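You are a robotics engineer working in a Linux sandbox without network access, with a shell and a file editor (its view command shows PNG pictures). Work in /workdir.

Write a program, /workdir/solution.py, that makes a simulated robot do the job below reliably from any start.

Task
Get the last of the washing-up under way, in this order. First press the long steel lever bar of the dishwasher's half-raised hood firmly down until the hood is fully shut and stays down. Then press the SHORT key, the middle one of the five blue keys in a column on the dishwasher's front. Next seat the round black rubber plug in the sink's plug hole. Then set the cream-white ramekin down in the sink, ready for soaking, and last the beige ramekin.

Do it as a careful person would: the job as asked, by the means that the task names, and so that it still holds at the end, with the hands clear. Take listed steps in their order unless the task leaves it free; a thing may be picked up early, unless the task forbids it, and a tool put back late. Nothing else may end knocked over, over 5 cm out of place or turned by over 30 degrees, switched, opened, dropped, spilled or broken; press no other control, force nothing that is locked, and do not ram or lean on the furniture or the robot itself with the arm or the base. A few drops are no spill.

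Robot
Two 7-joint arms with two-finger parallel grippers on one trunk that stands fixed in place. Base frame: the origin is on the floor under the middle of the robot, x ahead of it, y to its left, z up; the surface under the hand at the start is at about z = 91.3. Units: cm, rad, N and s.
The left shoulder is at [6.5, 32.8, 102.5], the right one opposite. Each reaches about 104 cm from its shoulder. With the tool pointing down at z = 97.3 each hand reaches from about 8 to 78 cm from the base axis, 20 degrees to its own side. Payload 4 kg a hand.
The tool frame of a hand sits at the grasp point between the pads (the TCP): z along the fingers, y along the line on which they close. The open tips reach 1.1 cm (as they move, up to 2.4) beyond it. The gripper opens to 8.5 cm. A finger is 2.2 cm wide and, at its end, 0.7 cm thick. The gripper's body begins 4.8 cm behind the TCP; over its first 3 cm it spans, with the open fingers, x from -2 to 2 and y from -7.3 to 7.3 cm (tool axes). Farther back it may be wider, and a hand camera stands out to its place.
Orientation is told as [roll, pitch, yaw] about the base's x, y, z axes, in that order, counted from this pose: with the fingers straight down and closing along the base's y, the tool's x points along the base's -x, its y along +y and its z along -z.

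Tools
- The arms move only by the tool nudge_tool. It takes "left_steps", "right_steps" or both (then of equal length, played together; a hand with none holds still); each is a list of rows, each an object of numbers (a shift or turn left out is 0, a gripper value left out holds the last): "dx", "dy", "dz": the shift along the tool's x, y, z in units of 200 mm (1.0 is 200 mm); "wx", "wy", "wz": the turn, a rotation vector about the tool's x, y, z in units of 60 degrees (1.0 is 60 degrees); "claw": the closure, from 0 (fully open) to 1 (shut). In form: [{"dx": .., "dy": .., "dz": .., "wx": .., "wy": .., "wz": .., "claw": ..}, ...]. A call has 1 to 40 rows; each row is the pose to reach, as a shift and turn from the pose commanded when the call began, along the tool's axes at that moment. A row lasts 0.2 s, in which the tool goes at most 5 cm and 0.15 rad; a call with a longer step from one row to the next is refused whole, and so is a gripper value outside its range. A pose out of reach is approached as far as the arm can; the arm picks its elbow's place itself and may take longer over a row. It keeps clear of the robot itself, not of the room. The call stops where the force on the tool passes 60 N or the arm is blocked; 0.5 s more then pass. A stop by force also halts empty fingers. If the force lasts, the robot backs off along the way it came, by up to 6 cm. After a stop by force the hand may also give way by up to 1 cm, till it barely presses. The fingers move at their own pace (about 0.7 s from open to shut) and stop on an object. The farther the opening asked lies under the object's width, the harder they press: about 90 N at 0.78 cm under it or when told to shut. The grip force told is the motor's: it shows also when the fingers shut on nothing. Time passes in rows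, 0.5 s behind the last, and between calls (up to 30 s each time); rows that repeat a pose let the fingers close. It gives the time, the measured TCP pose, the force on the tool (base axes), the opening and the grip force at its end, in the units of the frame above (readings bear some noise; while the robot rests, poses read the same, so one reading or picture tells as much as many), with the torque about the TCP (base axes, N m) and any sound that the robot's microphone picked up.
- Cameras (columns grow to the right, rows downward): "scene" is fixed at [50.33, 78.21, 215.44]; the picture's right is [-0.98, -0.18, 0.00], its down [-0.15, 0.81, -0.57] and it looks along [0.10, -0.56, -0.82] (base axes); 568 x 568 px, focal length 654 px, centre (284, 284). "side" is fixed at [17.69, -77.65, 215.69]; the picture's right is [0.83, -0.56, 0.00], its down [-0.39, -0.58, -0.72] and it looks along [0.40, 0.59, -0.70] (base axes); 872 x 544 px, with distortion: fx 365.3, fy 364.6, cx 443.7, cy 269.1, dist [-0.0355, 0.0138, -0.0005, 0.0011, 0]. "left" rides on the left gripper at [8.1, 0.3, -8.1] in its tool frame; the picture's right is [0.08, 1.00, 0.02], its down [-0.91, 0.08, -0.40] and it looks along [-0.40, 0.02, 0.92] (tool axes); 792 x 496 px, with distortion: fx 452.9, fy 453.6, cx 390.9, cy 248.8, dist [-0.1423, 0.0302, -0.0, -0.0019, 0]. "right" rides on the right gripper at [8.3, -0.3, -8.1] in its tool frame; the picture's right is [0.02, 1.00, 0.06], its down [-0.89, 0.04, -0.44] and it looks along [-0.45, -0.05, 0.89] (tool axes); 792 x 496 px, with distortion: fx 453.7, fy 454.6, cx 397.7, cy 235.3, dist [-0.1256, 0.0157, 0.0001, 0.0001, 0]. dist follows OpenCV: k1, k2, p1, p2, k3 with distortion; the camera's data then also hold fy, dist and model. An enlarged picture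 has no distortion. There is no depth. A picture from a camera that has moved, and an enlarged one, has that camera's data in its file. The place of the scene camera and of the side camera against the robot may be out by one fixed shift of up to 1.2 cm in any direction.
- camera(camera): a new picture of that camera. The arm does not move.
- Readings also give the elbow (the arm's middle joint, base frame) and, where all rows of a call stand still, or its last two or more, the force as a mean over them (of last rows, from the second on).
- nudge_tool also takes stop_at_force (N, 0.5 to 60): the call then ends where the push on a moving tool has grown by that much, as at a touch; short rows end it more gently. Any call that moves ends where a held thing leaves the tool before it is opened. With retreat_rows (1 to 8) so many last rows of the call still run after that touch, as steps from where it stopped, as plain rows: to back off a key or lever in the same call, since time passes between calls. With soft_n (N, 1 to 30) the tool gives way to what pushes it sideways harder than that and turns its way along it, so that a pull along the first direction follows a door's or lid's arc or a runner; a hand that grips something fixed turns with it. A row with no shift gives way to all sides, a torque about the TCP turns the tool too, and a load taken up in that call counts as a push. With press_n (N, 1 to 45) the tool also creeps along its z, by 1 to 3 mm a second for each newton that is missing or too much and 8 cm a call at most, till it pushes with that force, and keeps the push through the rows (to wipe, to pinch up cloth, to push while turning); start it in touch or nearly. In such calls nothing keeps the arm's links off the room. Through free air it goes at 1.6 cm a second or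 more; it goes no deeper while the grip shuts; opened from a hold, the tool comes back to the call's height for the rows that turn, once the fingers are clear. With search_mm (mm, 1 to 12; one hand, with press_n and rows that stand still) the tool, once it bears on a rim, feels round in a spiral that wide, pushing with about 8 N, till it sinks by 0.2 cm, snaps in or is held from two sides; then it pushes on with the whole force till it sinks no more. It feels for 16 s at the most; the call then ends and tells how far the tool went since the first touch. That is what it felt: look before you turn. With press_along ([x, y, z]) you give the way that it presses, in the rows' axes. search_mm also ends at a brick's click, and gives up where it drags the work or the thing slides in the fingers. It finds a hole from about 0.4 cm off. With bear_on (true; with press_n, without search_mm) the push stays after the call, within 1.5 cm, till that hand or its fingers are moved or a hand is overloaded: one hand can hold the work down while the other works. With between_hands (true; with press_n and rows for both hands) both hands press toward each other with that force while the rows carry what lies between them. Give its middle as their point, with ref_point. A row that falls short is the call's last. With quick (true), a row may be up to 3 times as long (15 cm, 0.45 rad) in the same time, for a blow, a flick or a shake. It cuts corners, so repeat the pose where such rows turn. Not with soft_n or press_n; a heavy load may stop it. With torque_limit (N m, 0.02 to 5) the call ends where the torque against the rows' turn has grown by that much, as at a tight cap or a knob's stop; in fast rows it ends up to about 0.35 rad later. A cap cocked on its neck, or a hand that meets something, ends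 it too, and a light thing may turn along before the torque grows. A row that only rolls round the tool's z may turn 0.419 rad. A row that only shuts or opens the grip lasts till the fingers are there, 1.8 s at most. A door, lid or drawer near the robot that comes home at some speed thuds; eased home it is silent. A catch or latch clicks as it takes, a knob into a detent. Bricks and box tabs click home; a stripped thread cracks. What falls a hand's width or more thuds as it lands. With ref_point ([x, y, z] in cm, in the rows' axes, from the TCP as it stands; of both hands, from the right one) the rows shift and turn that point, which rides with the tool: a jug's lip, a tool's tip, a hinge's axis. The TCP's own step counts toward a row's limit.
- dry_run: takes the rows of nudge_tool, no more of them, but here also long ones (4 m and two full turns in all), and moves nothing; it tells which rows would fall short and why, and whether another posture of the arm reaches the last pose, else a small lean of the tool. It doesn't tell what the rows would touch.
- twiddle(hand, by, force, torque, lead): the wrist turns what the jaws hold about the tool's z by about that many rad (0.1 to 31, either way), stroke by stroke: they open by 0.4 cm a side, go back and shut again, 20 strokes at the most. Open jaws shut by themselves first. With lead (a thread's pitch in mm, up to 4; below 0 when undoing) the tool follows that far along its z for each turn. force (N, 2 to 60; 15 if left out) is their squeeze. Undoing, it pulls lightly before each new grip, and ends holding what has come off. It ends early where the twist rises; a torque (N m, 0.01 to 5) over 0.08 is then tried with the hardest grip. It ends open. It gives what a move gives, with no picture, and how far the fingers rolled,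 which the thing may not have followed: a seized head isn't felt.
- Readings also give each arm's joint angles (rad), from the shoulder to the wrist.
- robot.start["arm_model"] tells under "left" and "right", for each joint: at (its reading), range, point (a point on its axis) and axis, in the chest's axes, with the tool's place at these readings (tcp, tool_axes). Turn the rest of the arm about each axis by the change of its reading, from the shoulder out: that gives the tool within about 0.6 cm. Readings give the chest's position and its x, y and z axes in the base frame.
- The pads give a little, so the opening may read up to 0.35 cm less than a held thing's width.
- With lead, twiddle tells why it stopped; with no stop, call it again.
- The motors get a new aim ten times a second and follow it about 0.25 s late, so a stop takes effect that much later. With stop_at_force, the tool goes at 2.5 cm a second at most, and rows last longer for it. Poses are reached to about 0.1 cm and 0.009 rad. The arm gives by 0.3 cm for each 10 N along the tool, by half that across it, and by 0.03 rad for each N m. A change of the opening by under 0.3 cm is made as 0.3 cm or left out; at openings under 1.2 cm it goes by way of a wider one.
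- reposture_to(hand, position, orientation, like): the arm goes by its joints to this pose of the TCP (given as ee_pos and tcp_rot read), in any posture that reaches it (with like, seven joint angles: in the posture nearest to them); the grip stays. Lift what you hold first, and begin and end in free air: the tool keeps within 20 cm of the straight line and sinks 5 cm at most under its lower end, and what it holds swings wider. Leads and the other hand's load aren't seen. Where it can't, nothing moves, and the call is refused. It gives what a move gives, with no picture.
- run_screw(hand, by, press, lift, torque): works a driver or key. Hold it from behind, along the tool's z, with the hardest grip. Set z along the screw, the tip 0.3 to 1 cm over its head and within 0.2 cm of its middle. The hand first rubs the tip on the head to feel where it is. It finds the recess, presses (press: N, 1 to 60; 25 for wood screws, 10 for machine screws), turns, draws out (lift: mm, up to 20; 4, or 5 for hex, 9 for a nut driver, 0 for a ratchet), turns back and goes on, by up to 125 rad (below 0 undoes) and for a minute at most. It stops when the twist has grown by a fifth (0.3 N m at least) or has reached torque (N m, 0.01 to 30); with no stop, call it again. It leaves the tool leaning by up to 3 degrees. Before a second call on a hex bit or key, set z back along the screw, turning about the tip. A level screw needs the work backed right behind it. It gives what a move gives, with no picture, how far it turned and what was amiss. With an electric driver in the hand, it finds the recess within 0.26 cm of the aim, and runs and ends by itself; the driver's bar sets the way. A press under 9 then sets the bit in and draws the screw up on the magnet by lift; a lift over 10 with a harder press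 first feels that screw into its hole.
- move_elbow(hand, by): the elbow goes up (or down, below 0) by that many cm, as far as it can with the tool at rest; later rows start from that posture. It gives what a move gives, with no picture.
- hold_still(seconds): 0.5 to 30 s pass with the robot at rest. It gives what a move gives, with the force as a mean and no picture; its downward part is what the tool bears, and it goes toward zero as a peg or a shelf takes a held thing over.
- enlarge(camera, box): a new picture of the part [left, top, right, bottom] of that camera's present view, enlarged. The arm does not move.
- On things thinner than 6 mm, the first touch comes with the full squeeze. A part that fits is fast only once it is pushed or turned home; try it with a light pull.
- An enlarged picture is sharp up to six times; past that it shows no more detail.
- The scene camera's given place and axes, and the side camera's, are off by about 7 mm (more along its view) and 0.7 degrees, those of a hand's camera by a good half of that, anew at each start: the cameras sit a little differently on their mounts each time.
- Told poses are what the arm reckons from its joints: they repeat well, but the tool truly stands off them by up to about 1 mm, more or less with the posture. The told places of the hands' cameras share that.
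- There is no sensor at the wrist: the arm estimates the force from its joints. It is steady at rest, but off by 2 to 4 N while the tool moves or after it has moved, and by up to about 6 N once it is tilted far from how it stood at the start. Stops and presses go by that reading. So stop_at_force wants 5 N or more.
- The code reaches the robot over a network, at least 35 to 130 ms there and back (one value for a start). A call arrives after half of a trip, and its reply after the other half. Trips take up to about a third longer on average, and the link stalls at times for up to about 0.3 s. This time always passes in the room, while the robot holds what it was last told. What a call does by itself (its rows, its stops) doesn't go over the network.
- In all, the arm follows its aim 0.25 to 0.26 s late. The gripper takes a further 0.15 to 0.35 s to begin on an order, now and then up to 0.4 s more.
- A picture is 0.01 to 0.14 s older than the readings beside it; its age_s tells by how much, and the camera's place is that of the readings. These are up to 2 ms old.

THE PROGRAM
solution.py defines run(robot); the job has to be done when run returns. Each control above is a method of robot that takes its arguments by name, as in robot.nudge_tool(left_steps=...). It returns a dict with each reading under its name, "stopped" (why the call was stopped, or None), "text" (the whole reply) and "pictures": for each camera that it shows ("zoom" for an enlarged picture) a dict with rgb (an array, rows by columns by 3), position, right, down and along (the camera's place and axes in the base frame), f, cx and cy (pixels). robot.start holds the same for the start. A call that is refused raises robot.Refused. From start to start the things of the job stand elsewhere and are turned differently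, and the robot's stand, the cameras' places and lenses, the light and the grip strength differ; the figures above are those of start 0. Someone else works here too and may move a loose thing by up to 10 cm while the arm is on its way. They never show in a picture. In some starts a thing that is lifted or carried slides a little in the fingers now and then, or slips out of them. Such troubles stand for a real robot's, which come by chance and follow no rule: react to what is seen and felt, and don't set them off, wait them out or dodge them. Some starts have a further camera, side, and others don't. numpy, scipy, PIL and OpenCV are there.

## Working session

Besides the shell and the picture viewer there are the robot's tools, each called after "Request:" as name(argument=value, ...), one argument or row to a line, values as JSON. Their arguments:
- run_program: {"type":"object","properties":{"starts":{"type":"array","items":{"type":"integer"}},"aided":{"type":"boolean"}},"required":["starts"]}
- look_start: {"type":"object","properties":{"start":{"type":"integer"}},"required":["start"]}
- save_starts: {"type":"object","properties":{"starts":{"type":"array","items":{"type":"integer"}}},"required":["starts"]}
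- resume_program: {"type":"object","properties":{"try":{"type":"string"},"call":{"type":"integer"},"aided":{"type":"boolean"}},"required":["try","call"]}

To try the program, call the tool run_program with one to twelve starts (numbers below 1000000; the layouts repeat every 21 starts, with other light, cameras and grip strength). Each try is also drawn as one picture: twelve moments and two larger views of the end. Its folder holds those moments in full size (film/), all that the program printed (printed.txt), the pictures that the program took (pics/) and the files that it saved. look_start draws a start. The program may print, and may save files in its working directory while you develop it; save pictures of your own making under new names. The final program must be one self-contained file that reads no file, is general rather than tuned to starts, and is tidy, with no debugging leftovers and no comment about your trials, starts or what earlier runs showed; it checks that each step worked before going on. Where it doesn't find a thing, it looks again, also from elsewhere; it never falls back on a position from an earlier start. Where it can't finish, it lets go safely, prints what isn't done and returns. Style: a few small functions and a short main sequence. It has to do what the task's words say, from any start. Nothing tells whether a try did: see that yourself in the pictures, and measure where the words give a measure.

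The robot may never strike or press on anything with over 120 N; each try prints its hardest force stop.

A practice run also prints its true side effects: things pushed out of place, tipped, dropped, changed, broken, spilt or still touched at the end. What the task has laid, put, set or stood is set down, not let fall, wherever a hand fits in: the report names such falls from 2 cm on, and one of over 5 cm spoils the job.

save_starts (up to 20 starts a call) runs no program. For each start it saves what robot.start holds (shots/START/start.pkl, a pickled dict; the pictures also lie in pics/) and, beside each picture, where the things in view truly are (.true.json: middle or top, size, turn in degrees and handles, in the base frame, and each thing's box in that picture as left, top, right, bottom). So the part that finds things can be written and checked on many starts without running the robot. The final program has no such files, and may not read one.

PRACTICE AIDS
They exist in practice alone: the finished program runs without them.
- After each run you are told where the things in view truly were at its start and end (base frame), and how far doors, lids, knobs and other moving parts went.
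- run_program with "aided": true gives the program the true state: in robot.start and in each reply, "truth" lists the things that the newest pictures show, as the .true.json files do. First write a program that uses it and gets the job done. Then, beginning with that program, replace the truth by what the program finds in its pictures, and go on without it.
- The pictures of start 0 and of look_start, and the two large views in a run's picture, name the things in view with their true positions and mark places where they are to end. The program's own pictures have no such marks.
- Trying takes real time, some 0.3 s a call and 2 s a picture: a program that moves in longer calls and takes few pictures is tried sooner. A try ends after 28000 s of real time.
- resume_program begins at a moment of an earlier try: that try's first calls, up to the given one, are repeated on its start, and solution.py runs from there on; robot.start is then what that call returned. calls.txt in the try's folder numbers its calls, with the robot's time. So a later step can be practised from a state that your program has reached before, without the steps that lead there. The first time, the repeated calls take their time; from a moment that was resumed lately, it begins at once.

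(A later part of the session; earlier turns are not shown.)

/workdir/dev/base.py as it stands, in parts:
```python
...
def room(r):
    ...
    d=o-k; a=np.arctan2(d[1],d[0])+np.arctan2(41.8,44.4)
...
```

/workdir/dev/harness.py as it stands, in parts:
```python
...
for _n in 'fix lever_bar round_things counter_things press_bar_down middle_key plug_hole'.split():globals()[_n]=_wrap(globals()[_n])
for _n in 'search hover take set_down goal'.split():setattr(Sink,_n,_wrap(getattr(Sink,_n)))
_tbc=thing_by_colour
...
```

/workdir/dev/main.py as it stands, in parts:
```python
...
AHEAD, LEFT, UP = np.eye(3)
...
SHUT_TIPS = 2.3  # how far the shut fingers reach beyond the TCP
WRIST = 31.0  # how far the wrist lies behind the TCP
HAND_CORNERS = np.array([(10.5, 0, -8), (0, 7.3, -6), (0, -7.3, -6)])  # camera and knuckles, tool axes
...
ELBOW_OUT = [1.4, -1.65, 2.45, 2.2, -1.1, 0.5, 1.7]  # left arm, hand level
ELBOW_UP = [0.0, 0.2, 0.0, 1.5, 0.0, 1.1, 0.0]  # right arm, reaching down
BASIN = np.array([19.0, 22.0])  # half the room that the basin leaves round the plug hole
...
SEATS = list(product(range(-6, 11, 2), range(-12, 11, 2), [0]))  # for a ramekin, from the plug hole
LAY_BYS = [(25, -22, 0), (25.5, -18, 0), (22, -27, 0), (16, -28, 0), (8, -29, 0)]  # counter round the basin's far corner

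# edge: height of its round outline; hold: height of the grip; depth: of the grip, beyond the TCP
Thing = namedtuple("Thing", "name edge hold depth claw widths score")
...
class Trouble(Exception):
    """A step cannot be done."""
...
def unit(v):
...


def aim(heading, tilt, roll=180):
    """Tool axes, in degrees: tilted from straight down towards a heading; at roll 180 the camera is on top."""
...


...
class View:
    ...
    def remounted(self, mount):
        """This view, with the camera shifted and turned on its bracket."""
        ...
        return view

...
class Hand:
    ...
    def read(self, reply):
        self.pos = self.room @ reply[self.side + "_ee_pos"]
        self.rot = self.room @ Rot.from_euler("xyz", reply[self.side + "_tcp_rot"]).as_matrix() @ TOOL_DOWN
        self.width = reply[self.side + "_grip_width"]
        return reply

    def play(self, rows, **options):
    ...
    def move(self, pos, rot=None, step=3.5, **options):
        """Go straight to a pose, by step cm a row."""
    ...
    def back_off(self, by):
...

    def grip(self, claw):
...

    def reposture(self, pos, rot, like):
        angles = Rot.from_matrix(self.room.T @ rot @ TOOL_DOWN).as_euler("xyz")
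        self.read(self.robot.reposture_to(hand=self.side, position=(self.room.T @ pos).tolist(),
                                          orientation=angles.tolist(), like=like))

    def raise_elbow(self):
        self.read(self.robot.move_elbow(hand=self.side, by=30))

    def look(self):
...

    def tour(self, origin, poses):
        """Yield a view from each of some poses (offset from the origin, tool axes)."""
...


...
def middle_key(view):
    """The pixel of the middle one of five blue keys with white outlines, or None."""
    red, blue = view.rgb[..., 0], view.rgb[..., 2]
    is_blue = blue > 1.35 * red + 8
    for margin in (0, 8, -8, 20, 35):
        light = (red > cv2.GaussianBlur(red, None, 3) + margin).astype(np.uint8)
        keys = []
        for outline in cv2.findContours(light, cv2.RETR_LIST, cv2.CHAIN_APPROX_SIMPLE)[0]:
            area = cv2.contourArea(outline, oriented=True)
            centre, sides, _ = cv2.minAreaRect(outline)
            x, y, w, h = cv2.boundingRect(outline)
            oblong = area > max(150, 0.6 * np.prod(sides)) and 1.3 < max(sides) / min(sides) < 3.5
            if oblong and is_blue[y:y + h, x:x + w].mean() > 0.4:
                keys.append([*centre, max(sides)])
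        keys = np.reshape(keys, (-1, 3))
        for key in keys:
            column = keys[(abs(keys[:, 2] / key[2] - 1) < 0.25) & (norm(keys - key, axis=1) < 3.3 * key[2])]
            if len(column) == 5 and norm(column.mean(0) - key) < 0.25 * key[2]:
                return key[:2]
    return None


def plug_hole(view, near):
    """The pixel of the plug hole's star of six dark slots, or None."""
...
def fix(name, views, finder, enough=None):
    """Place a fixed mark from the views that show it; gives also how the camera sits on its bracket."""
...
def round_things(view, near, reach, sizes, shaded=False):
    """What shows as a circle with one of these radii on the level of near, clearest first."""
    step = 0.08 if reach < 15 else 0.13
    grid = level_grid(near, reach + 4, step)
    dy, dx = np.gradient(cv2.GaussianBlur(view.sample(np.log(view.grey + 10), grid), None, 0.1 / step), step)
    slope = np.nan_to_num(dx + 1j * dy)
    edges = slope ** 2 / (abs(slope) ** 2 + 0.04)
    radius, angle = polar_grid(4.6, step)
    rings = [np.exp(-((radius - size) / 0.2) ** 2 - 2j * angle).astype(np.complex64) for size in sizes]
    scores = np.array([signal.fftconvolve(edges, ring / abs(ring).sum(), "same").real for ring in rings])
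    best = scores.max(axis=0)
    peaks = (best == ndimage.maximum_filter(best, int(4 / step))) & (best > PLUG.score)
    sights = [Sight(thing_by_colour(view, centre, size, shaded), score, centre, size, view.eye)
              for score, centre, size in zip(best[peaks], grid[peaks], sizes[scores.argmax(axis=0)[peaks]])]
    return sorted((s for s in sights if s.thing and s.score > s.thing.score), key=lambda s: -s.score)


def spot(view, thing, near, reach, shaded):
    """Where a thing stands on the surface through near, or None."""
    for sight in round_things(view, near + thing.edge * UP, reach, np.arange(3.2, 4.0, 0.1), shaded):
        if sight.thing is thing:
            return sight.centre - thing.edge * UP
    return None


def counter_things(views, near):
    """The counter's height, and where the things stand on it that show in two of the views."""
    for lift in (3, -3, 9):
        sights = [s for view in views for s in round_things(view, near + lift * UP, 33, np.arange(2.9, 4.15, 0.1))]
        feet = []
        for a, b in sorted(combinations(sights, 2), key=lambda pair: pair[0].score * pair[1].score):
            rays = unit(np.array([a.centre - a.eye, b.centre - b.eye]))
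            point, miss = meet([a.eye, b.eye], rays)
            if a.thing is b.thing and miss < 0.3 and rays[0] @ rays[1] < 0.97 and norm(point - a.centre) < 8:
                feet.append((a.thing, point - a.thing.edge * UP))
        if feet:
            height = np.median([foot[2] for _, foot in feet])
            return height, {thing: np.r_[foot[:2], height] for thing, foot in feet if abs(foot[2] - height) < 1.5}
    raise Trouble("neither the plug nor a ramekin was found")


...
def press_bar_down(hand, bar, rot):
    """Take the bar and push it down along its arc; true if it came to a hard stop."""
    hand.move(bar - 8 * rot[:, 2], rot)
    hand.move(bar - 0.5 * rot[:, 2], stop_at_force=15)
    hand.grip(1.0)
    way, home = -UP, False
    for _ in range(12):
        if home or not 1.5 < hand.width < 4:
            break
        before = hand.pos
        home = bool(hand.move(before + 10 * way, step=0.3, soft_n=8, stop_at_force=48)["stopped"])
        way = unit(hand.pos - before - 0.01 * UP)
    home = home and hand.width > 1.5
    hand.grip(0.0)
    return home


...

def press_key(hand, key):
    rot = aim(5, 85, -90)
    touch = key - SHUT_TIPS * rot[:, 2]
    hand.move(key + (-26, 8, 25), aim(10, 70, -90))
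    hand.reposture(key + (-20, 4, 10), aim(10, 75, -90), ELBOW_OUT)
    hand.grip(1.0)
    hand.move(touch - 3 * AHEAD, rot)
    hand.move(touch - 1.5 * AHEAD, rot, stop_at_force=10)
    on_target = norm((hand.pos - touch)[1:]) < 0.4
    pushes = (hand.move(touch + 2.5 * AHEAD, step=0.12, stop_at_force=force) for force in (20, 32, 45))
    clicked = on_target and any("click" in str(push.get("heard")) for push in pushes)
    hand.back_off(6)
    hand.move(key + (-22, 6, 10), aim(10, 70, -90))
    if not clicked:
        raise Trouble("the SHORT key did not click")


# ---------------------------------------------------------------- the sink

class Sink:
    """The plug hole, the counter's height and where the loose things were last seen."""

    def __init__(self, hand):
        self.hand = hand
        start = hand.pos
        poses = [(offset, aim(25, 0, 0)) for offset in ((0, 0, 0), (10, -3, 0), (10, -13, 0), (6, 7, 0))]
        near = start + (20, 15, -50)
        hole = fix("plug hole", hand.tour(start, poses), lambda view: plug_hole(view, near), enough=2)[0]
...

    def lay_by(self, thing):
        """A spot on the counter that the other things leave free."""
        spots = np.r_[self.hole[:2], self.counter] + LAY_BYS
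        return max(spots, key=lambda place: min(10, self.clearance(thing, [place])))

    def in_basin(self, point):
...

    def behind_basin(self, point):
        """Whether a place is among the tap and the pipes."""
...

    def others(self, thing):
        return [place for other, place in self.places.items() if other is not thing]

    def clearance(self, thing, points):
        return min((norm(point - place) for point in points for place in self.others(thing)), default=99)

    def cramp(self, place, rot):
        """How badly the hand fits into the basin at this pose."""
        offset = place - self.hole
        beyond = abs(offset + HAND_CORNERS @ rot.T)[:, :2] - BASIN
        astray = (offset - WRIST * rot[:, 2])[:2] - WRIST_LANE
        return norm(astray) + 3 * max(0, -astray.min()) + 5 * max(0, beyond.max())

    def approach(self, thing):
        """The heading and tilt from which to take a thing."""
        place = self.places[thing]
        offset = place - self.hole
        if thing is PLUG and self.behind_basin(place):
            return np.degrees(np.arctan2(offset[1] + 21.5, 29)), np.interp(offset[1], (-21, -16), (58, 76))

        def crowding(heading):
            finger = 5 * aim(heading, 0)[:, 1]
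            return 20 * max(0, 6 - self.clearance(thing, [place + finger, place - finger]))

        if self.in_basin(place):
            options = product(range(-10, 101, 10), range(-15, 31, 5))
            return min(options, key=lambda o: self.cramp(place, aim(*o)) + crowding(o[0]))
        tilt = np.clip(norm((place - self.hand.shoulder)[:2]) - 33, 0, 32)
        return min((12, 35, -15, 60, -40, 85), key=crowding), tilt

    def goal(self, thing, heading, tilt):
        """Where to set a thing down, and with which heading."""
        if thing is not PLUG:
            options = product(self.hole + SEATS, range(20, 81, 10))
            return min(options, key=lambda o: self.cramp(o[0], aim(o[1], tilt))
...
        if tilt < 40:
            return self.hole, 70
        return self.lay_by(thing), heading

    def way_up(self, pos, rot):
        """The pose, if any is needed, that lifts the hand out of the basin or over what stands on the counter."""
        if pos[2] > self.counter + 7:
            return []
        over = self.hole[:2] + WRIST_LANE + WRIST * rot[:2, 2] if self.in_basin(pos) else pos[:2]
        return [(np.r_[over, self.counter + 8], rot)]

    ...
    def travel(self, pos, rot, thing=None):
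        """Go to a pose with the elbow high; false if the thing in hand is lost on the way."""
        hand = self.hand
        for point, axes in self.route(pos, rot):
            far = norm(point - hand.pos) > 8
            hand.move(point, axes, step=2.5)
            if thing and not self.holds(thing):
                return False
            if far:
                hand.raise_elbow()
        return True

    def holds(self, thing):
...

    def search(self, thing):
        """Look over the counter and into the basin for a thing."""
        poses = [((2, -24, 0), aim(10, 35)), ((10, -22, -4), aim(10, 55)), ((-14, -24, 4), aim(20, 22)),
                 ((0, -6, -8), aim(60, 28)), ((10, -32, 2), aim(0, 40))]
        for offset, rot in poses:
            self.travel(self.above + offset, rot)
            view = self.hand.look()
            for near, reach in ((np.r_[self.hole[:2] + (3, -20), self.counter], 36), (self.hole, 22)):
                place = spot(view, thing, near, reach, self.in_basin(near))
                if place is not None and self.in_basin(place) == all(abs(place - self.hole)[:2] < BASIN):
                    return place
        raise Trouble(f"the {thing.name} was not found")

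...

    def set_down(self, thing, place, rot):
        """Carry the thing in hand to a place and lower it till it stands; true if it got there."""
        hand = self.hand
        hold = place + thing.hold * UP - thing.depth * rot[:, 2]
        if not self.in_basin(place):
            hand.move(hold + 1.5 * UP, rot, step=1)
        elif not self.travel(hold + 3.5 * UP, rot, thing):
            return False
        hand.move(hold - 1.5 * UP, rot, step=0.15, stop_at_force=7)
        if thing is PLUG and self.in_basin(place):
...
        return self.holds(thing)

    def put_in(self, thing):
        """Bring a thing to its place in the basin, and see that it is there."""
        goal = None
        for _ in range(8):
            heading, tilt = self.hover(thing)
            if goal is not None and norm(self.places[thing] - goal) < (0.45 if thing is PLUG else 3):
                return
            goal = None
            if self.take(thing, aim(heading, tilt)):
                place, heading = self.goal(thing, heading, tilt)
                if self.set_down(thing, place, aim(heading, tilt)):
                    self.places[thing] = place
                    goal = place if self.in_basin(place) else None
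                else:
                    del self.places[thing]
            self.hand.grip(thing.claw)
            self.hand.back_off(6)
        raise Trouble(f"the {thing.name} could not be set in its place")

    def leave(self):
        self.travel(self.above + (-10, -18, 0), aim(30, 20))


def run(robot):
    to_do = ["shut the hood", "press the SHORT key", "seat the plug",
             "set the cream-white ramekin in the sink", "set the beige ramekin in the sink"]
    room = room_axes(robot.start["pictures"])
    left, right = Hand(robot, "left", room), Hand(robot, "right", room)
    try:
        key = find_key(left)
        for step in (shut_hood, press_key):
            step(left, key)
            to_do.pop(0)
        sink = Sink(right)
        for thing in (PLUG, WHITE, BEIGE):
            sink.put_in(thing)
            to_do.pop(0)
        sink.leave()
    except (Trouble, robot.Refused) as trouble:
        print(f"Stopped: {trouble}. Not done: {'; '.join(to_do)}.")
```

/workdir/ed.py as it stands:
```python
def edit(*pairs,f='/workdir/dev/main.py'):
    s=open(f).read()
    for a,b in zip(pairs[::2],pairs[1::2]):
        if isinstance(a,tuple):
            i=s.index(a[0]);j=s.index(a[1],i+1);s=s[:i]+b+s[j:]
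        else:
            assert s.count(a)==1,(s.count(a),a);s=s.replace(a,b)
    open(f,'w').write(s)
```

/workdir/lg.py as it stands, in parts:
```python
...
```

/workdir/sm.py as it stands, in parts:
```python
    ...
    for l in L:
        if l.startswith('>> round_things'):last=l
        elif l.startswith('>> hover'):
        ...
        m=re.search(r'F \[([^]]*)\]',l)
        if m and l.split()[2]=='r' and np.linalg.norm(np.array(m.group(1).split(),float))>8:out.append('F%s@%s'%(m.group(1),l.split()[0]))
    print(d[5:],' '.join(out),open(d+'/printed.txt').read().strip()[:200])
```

```bash
cd /workdir && python3 lg.py 011_start60 | sed 's/ q .* el/ el/' | sed -n '/^40 /,/^43 /p' | cut -c1-250; python3 lg.py 011_start55 | sed -n '/^43 /,/^52 /p' | cut -c1-330;  python3 lg.py 011_start61 | grep '>> round\|>> search\|>> counter' | head -14 | cut -c1-170; for d in runs/009_* runs/011_*; do grep -o 'middle_key -> .\|plug_hole -> .' $d/log.txt | sed 's/middle_key -> \[/K/;s/middle_key -> N/k/;s/plug_hole -> \[/H/;s/plug_hole -> N/h/' | tr -d '\n'; echo -n " ${d:9} "; python3 lg.py ${d:5} | grep '>> fix' | sed 's/.*-> (\(\[[^]]*\]\).*/\1/' | tr '\n' ' '; echo; done
```

```text
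40 nudge_ l 81.7 [-52.43 49.51 52.14] F [ 9. -1. 8.] w 2.48 el [-102 34 67] 
41 nudge_ l 87.3 [-50.61 49.51 48.49] F [-1. -3. 8.] w 2.48 el [-100 39 60] STOP row 25 (left hand): the held thing left the tool; the commanded pose is now the 
42 nudge_ l 89.5 [-50.59 49.53 48.47] F [ 2. -2. 4.] w 8.5 el [-100 39 60] 
>> press_bar_down -> True
43 nudge_ l 91.4 [-59.11 45.81 45.14] F [ 3. -2. 4.] w 8.47 el [-107 38 58] 
43 nudge_ l 92.4 [-58.15 46.41 44.62] F [-0. 4. 2.] w 8.52 q [-0.5 1.1 -0.3 2.5 -2.2 2.1 2. ] el [-87 51 58] 
44 nudge_ l 93.2 [-58.11 46.40 44.60] F [-0. 4. 2.] w 8.52 q [-0.5 1.1 -0.3 2.5 -2.2 2.1 2. ] el [-87 51 58] {'left hand out of reach, approached as far as the a': 'row 1 (row 1: joint 4, 6 at its end (1 is at the shoulder); short by 2.2 cm and 0.122 rad)'}
46 camera
47 nudge_ l 99.6 [-63.56 50.18 48.80] F [ 2. 2. -0.] w 8.52 q [-1.6 0.9 -1.7 2.2 -3. -0.1 2.4] el [-120 33 67] 
49 camera
>> lever_bar -> [-49.54 50.17 48.74]
50 nudge_ l 102.9 [-69.99 50.06 31.59] F [0. 4. 0.] w 8.52 q [-1.6 1.3 -1.4 2.3 -2.4 -0.1 2.4] el [-128 37 49] 
51 repost l 113.7 [-64.02 46.03 16.66] F [0. 3. 2.] w 8.52 q [ 1.5 -1.9 2. 2.4 -0.5 -0.3 1. ] el [-125 39 25] 
52 nudge_ l 115.7 [-63.99 46.06 16.65] F [2. 4. 4.] w 0.0 q [ 1.5 -1.9 2. 2.4 -0.5 -0.3 1. ] el [-124 39 25] 
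>> round_things -> (beige ramekin 0.87 [9.15 -27.95 32.70] r3.3, plug 0.74 [25.01 -20.93 32.70] r3.1)
>> round_things -> (beige ramekin 0.83 [8.89 -28.08 32.70] r3.3, plug 0.81 [24.10 -20.93 32.70] r3.2)
>> round_things -> (cream-white ramekin 0.90 [-23.35 -27.04 32.70] r3.4)
>> round_things -> (beige ramekin 0.86 [9.15 -27.95 32.70] r3.4, plug 0.45 [-11.00 6.89 32.70] r2.9)
>> counter_things -> (90.83, {'beige ramekin': '[9.55 -28.10 29.13]'})
>> round_things -> (beige ramekin 0.90 [9.80 -28.66 29.43] r3.8)
>> round_things -> (cream-white ramekin 0.70 [-0.09 -0.60 0.02] r3.8)
>> round_things -> (plug 0.94 [29.95 -20.34 29.43] r3.6, plug 0.46 [9.54 -4.09 29.43] r3.3)
>> search plug -> [29.95 -20.34 29.13]
>> round_things -> (beige ramekin 0.91 [9.41 -28.14 32.13] r3.5)
>> round_things -> (cream-white ramekin 0.67 [-0.09 -0.99 2.72] r3.2)
>> search cream-white ramekin -> [-0.09 -0.99 -0.28]
>> round_things -> (plug 0.94 [30.03 -20.34 29.32] r3.6)
>> round_things -> (plug 0.92 [25.07 -22.29 29.32] r3.6)
KKKKKKKHHHhHHHHHH start42 [-44.51 41.28 6.86] [-44.61 41.59 6.71] [0.41 -0.06 0.39] [-0.02 -0.00 -0.14] 
KKKKkKKHHHhHHHHHH start43 [-44.47 42.00 6.75] [-44.48 41.65 6.75] [-0.24 0.13 -0.25] [-0.02 -0.04 -0.23] 
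KKKKKKKHHHhHHHHHH start44 [-44.06 41.88 6.66] [-44.31 41.87 6.73] [-0.65 0.00 0.20] [-0.04 0.00 -0.06] 
KKKKKKKHHHhHHHHHH start45 [-44.07 41.70 6.71] [-43.98 42.09 6.69] [-0.34 0.52 -0.24] [0.00 -0.03 0.05] 
KKKKkKKHHHhHHHHHH start46 [-44.73 41.48 6.41] [-44.84 41.54 6.66] [0.31 0.48 -1.21] [-0.09 -0.08 -0.17] 
KKKKKKKHHHhHHHHHH start47 [-43.97 41.93 6.73] [-44.09 41.96 6.74] [-1.06 -0.87 0.83] [0.03 -0.10 -0.18] 
KKKKkKKHHHhHHHHHH start48 [-44.07 41.29 6.82] [-44.41 41.63 6.71] [0.22 -1.23 -0.50] [-0.05 -0.12 -0.21] 
KKKKKKKhHHHhHHHHHH start49 [-44.03 42.24 6.73] [-44.17 41.85 6.64] [0.39 -0.37 -0.40] [-0.04 -0.04 -0.18] 
KKKKKKKhHHHhHHHHHH start50 [-44.10 41.46 6.88] [-44.30 41.78 6.69] [-0.02 0.18 -0.29] [-0.04 -0.06 -0.14] 
KKKKkKKhHHHhHHHHHH start51 [-44.60 41.22 6.66] [-44.40 41.49 6.66] [-1.09 -0.06 0.23] [-0.20 0.03 -0.20] 
KKKKkKKHHHhHHHHHH start52 [-44.62 42.30 6.43] [-44.44 41.85 6.66] [0.12 0.15 -0.44] [-0.12 -0.01 -0.20] 
KKKKKKKHHHhHHHHHH start53 [-43.82 42.13 6.85] [-44.26 41.79 6.70] [0.12 0.38 -1.11] [-0.03 -0.06 -0.15] 
KKKKkKKHHHhHHHHHH start54 [-44.70 41.71 6.47] [-44.19 41.60 6.58] [-0.41 -0.51 -0.15] [-0.24 0.02 -0.38] 
KKKKKKKHHHhHHHHHH start55 [-44.15 41.96 6.41] [-44.02 42.08 6.61] [0.47 -0.32 -0.11] [-0.03 -0.00 -0.29] 
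KKKKkKKHHHhHHHHHH start56 [-44.07 41.68 6.83] [-44.24 41.85 6.71] [0.94 0.19 -0.89] [-0.07 -0.12 -0.46] 
KKKKkKKHHHhHHHHHH start57 [-44.13 41.99 6.76] [-44.34 41.97 6.75] [-0.43 -0.58 -0.89] [0.05 -0.02 0.00] 
KKKKKKKHHHhHHHHHH start58 [-44.47 42.02 6.71] [-44.19 41.81 6.86] [-0.73 -0.25 -0.56] [-0.18 -0.06 0.04] 
KKKKKKKHHHhHHHHHH start59 [-44.33 41.87 6.65] [-44.18 41.91 6.61] [0.19 0.28 -1.10] [0.05 0.11 -0.26] 
KKKKKKKHHHhHHHHHH start60 [-44.41 41.18 6.81] [-44.45 41.59 6.67] [0.24 -0.27 -1.15] [-0.03 -0.06 -0.27] 
KKKKKKKHHHhHHHHHH start61 [-44.26 41.83 7.27] [-44.39 41.58 6.67] [0.30 0.17 0.05] [-0.09 -0.21 -0.28] 
KKKKkKKHHHhHHHHHH start62 [-44.43 41.68 6.69] [-44.29 41.62 6.74] [0.44 -0.13 0.79] [0.07 0.01 -0.11] 
KKKKKKKHHHhHHHHHH start73 [-44.41 41.86 6.23] [-44.63 41.71 6.63] [-0.20 -0.69 -0.14] [-0.21 -0.01 -0.28] 
KKKKkKKHHHhHHHHHH start74 [-43.96 41.65 6.95] [-44.19 41.81 6.70] [-0.24 -0.33 -0.43] [0.01 -0.13 -0.16] 
KKKKKKKHHHhHHHHHH start94 [-44.44 41.47 6.43] [-44.26 41.74 6.66] [0.10 -0.11 -0.03] [-0.05 -0.07 -0.27] 
```

```bash
cd /workdir && cp dev/main.py dev/main_v2.py && cat > e3.py <<'EOF'
from ed import edit
edit(
# things
('# edge: height of its round','Sight = '),
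'''CLEAR, FAINT = 0.62, 0.45  # how much of a round outline shows

# edge: height of its round outline; hold: height of the grip; depth: of the grip, beyond the TCP;
# claw: closure that clears it; widths: of a good grip; slack: how far from its goal it may stand
Thing = namedtuple("Thing", "name edge hold depth claw widths slack")
PLUG = Thing("plug", 0.3, 2.3, 1.6, 0.5, (1.4, 2.9), 0.45)
WHITE = Thing("cream-white ramekin", 3.0, 2.45, 0.0, 0.0, (5.5, 8.0), 3.0)
BEIGE = WHITE._replace(name="beige ramekin")
''',
'''far corner

CLEAR''','''far corner
CLEAR''',
'(best > PLUG.score)','(best > FAINT)',
'if s.thing and s.score > s.thing.score)','if s.thing)',
('def spot(','def counter_things'),
'''def spot(view, thing, near, reach, shaded):
    """Where a thing stands on the surface through near, or None; only right at near will a faint outline do."""
    for sight in round_things(view, near + thing.edge * UP, reach, np.arange(3.2, 4.0, 0.1), shaded):
        place = sight.centre - thing.edge * UP
        if sight.thing is thing and (sight.score > CLEAR or norm(place - near) < 2):
            return place
    return None


''',
'''"""The counter's height, and where the things stand on it that show in two of the views."""''',
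'''"""The counter's height and the places of the things on it that show in two of the views, or None."""''',
'''np.arange(2.9, 4.15, 0.1))]''','''np.arange(2.9, 4.15, 0.1))
                  if s.score > CLEAR]''',
'''    raise Trouble("neither the plug nor a ramekin was found")
''','''    return None
''',
# hand
'''        self.width = reply[self.side + "_grip_width"]
''','''        self.width = reply[self.side + "_grip_width"]
        self.squeeze = reply[self.side + "_gripper_force"]
''',
'''        self.read(self.robot.reposture_to(hand=self.side, position=(self.room.T @ pos).tolist(),
                                          orientation=angles.tolist(), like=like))
''','''        try:
            self.read(self.robot.reposture_to(hand=self.side, position=(self.room.T @ pos).tolist(),
                                              orientation=angles.tolist(), like=like))
        except self.robot.Refused:
            self.move(pos, rot, stop_at_force=20)
''',
'''    def reposture(self''','''    def let_go(self):
        """Set down whatever is in the hand and draw back from it."""
        if self.squeeze > 10 and self.width > 0.2:
            self.move(self.pos - 45 * UP, stop_at_force=8)
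            self.grip(0.0)
            self.back_off(6)

    def reposture(self''',
# hood
('    way, home = -UP, False','    home = home and'),
'''    way, home = -UP, False
    for _ in range(14):
        if home or not 1.5 < hand.width < 4:
            break
        before = hand.pos
        stopped = hand.move(before + 10 * way, step=0.3, soft_n=8, stop_at_force=45)["stopped"]
        home = bool(stopped) and norm(hand.pos - before) < 1
        way = unit(hand.pos - before + 0.5 * way)
''',
('def press_key(','\n\n# ---------------------------------------------------------------- the sink'),
'''def press_key(hand, key):
    rot = aim(5, 85, -90)
    touch = key - SHUT_TIPS * rot[:, 2]
    hand.move(key + (-26, 8, 25), aim(10, 70, -90))
    for _ in range(3):
        hand.reposture(key + (-20, 4, 10), aim(10, 75, -90), ELBOW_OUT)
        hand.grip(1.0)
        hand.move(touch - 3 * AHEAD, rot)
        hand.move(touch - 1.5 * AHEAD, rot, stop_at_force=10)
        on_target = norm((hand.pos - touch)[1:]) < 0.4
        pushes = (hand.move(touch + 2.5 * AHEAD, step=0.12, stop_at_force=force) for force in (22, 32, 45))
        clicked = on_target and any("click" in str(push.get("heard")) for push in pushes)
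        hand.back_off(6)
        hand.move(key + (-22, 6, 10), aim(10, 70, -90))
        if clicked:
            return
    raise Trouble("the SHORT key did not click")
''',
# sink
('class Sink:','    def lay_by('),
'''def survey(hand):
    """Find the plug hole and how the camera sits; gives also some views of the counter."""
    start = hand.pos
    poses = [(offset, aim(25, 0, 0)) for offset in ((0, 0, 0), (10, -3, 0), (10, -13, 0), (6, 7, 0))]
    near = start + (20, 15, -50)
    rough = fix("plug hole", hand.tour(start, poses), lambda view: plug_hole(view, near), enough=2)[0]
    above = np.r_[rough[:2], start[2]]
    views = list(hand.tour(above, [((-6, -12, -10), aim(10, 5, 0)), ((8, -24, -3), aim(0, 25, 0)),
                                   ((-9, -25, 1), aim(0, 10, 0)), ((-21, -23, 3), aim(20, 2, 0))]))
    poses = [((-12, -20, 4), aim(30, 25)), ((-6, -10, -10), aim(50, 46)), ((-3, -8, -10), aim(65, 10)),
             ((0, -2, rough[2] + 18 - start[2]), aim(70, 28))]
    hand.reposture(above + poses[0][0], poses[0][1], ELBOW_UP)
    views += hand.tour(above, poses)
    hole, hand.mount = fix("plug hole", views, lambda view: plug_hole(view, rough))
    return hole, [view.remounted(hand.mount) for view in views[1:5]]


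class Sink:
    """The plug hole, the counter's height and where the loose things were last seen."""

    def __init__(self, hand):
        self.hand, self.goals = hand, {}
        height = hand.pos[2]
        self.hole, views = survey(hand)
        self.above = np.r_[self.hole[:2], height]
        self.counter = height - HAND_OVER_COUNTER
        near = self.on_counter((3, -25, 0))
        found = counter_things(views, near) or counter_things(views + list(self.look_round()), near)
        if not found:
            raise Trouble("neither the plug nor a ramekin was found")
        self.counter, self.places = found
        for thing in (PLUG, WHITE, BEIGE):
            if thing not in self.places:
                self.search(thing)
        self.feel_counter()

    def feel_counter(self):
        """Take the counter's exact height by a light touch on a free spot."""
        hand, rot = self.hand, aim(12, 30)
        tip = rot @ (-1.1, 0, SHUT_TIPS)
        self.travel(self.lay_by(None) - tip + 9 * UP, rot)
        self.glance(self.places)
        touch = self.lay_by(None) - tip
        hand.move(touch + 5 * UP, step=2)
        hand.grip(1.0)
        hand.move(touch + 1.5 * UP, stop_at_force=8)
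        touched = hand.move(touch - 2 * UP, step=0.1, stop_at_force=6)["stopped"]
        felt = (hand.pos + tip)[2]
        if touched and abs(felt - self.counter) < 1.4:
            self.counter = felt
            self.places = {thing: place if self.in_basin(place) else np.r_[place[:2], felt]
                           for thing, place in self.places.items()}
        hand.move(hand.pos + 6 * UP, step=1.5)
        hand.grip(0.0)

    def on_counter(self, offset):
        return np.r_[self.hole[:2], self.counter] + offset

''',
'''        spots = np.r_[self.hole[:2], self.counter] + LAY_BYS
        return max(spots, key''','''        return max(self.on_counter(LAY_BYS), key''',
'''WRIST = 31.0''','''HAND_OVER_COUNTER = 21.5  # roughly, before the arms move
WRIST = 31.0''',
('    def others(self','    def cramp('),
'''    def clearance(self, thing, points):
        """How far the other things stand from some points."""
        return min((norm(point - place) for other, place in self.places.items() if other is not thing
                    for point in points), default=99)

''',
'if thing is PLUG and self.behind_basin(place):','if self.behind_basin(place):',
('    def goal(','    def way_up('),
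'''    def goal(self, thing, heading, tilt):
        """Where to set a thing down, and with which heading; from a flat grip it first goes to a lay-by."""
        if tilt > 40:
            return self.lay_by(thing), heading
        if thing is PLUG:
            return self.hole, 70
        return min(product(self.hole + SEATS, range(20, 81, 10)),
                   key=lambda o: self.cramp(o[0], aim(o[1], tilt)) + 20 * max(0, 10.5 - self.clearance(thing, [o[0]])))

''',
'''            hand.move(point, axes, step=2.5)
''','''            wary = {"stop_at_force": 20} if thing is None and point[2] < self.counter + 7 else {}
            hand.move(point, axes, step=2.5, **wary)
''',
('    def search(','    def set_down('),
'''    def look_round(self):
        """Yield views of the counter and into the basin."""
        for offset, rot in [((2, -24, 0), aim(10, 35)), ((10, -22, -4), aim(10, 55)), ((-16, -24, 4), aim(20, 15)),
                            ((0, -6, -8), aim(60, 28)), ((10, -30, 2), aim(0, 40)), ((-5, -13, -6), aim(10, 5))]:
            self.travel(self.above + offset, rot)
            yield self.hand.look()

    def search(self, thing):
        for view in self.look_round():
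            for near, reach in ((self.on_counter((3, -8, 0)), 36), (self.hole, 22)):
                place = spot(view, thing, near, reach, self.in_basin(near))
                if place is None or thing is not PLUG and norm(place - self.hole) < 2:
                    continue
                if self.in_basin(place) == all(abs(place - self.hole)[:2] < BASIN):
                    self.places[thing] = place
                    return
        raise Trouble(f"the {thing.name} was not found")

    def glance(self, things):
        """Look for some things round where they last were; gives those that show."""
        view = self.hand.look()
        seen = {thing: spot(view, thing, self.places[thing], 12, self.in_basin(self.places[thing])) for thing in things}
        seen = {thing: place for thing, place in seen.items() if place is not None}
        self.places.update(seen)
        return seen

    def hover(self, thing):
        """Stand off a thing till it shows where it is expected; gives the hand's heading and tilt."""
        for _ in range(6):
            expected, angles = self.places[thing], self.approach(thing)
            rot = aim(*angles)
            self.travel(expected + 3 * UP - 10 * rot[:, 2], rot)
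            if thing not in self.glance([other for other in self.places if norm(self.places[other] - expected) < 20]):
                self.search(thing)
            elif norm(self.places[thing] - expected) < 1.5:
                return angles
        raise Trouble(f"the {thing.name} does not show from close by")

    def take(self, thing, rot):
        """Grip a thing and lift it; true if it is in the hand."""
        hand, place = self.hand, self.places[thing]
        duck = 0.25 if rot[2, 2] > -0.35 else 0  # nearly level fingers pass under the tap
        hold = place + (thing.hold - duck) * UP - thing.depth * rot[:, 2]
        hand.grip(thing.claw)
        hand.move(hold - 5 * rot[:, 2], rot, step=2)
        self.glance([thing])
        if norm(self.places[thing] - place) > 1:
            return False
        hand.move(hold, rot, step=0.35, stop_at_force=9)
        if norm(hand.pos - hold) > 0.6:
            return False
        hand.grip(1.0)
        if self.holds(thing):
            hand.move(hand.pos + 5 * (UP if rot[2, 2] < -0.7 else -rot[:, 2]), step=0.8)
        return self.holds(thing)

''',
'hand.move(hand.pos - 2 * UP, step=0.1, stop_at_force=40)','hand.move(hand.pos - 1.5 * UP, step=0.1, stop_at_force=22)',
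('    def put_in(','def run('),
'''    def put_in(self, thing):
        """Bring a thing to its place in the basin, and see that it is there."""
        for _ in range(10):
            heading, tilt = self.hover(thing)
            if thing in self.goals and norm(self.places[thing] - self.goals[thing]) < thing.slack:
                return
            lost = False
            if self.take(thing, aim(heading, tilt)):
                place, heading = self.goal(thing, heading, tilt)
                lost = not self.set_down(thing, place, aim(heading, tilt))
                self.places[thing] = place
                if self.in_basin(place) and not lost:
                    self.goals[thing] = place
            self.hand.grip(thing.claw)
            self.hand.back_off(6)
            if lost:
                self.search(thing)
        raise Trouble(f"the {thing.name} could not be set in its place")

    def leave(self):
        """Lift the hand clear, look back into the basin and put right what has been shifted."""
        for _ in range(3):
            self.travel(self.above + (-3, -9, -3), aim(50, 22))
            shifted = [thing for thing, place in self.glance(self.goals).items()
                       if norm(place - self.goals[thing]) > thing.slack + 0.6]
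            if not shifted:
                break
            self.put_in(shifted[0])
        self.travel(self.above + (-10, -18, 0), aim(30, 20))


''',
'''"set the beige ramekin in the sink"]''','''"set the beige ramekin in the sink", "check the sink"]''',
'''        print(f"Stopped: {trouble}. Not done: {'; '.join(to_do)}.")''',
'''        print(f"Stopped: {trouble}. Not done: {'; '.join(to_do)}.")
        left.let_go()
        right.let_go()''')
edit("'search hover take set_down goal'","'search hover take set_down goal glance'",f='dev/harness.py')
EOF
python3 e3.py && cat dev/main.py dev/harness.py > solution.py && python3 -m pyflakes dev/main.py; python3 -c "import solution"; awk 'length>120' dev/main.py; wc -l dev/main.py
python3 - <<'EOF'
s=open('/workdir/sm.py').read()
s=s.replace("if l.startswith('>> round_things'):last=l","if l.startswith('>> glance'):gl=l\n        elif l.endswith('camera'):last=''\n        elif l.startswith('>> round_things'):last+=l")
s=s.replace("n=l.split()[2];m=re.search(n+r'(?: ramekin)? ([\\d.]+) \\[([^]]*)\\]',last);p=m.group(2).split()","n=l.split()[2];p=re.search(n+r\"[^\\[]*\\[([^]]*)\",gl).group(1).split();m=re.search(n+r'(?: ramekin)? ([\\d.]+) \\['+p[0]+' '+p[1],last)")
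s=s.replace("if m and l.split()[2]=='r' and np","if m and (l.split()[2]=='r' or ' w 2.' not in l) and np")
s=s.replace("print(d[5:],' '.join(out),","print(d[5:],' '.join(out),'END',re.findall(r'\\[(\\S+ \\S+)',gl)[:1],gl.count(':'),")
open('/workdir/sm.py','w').write(s)
EOF
```

```text
LAY_BYS = [(25, -22, 0), (25.5, -18, 0), (22, -27, 0), (16, -28, 0), (8, -29, 0)]  # counter round the basin's far corner
661 dev/main.py
python3.13: No module named pyflakes
```

```bash
cd /workdir && python3 - <<'EOF'
from ed import edit
edit("  # counter round the basin's far corner","  # on the counter, likewise")
EOF
cat dev/main.py dev/harness.py > solution.py; python3 -c "print([s%21 for s in (1000,2001,3002,4003,5004,6005,7006,8007,9008,10009,11010,12011)])"
```

```text
[13, 6, 20, 13, 6, 20, 13, 6, 20, 13, 6, 20]
```

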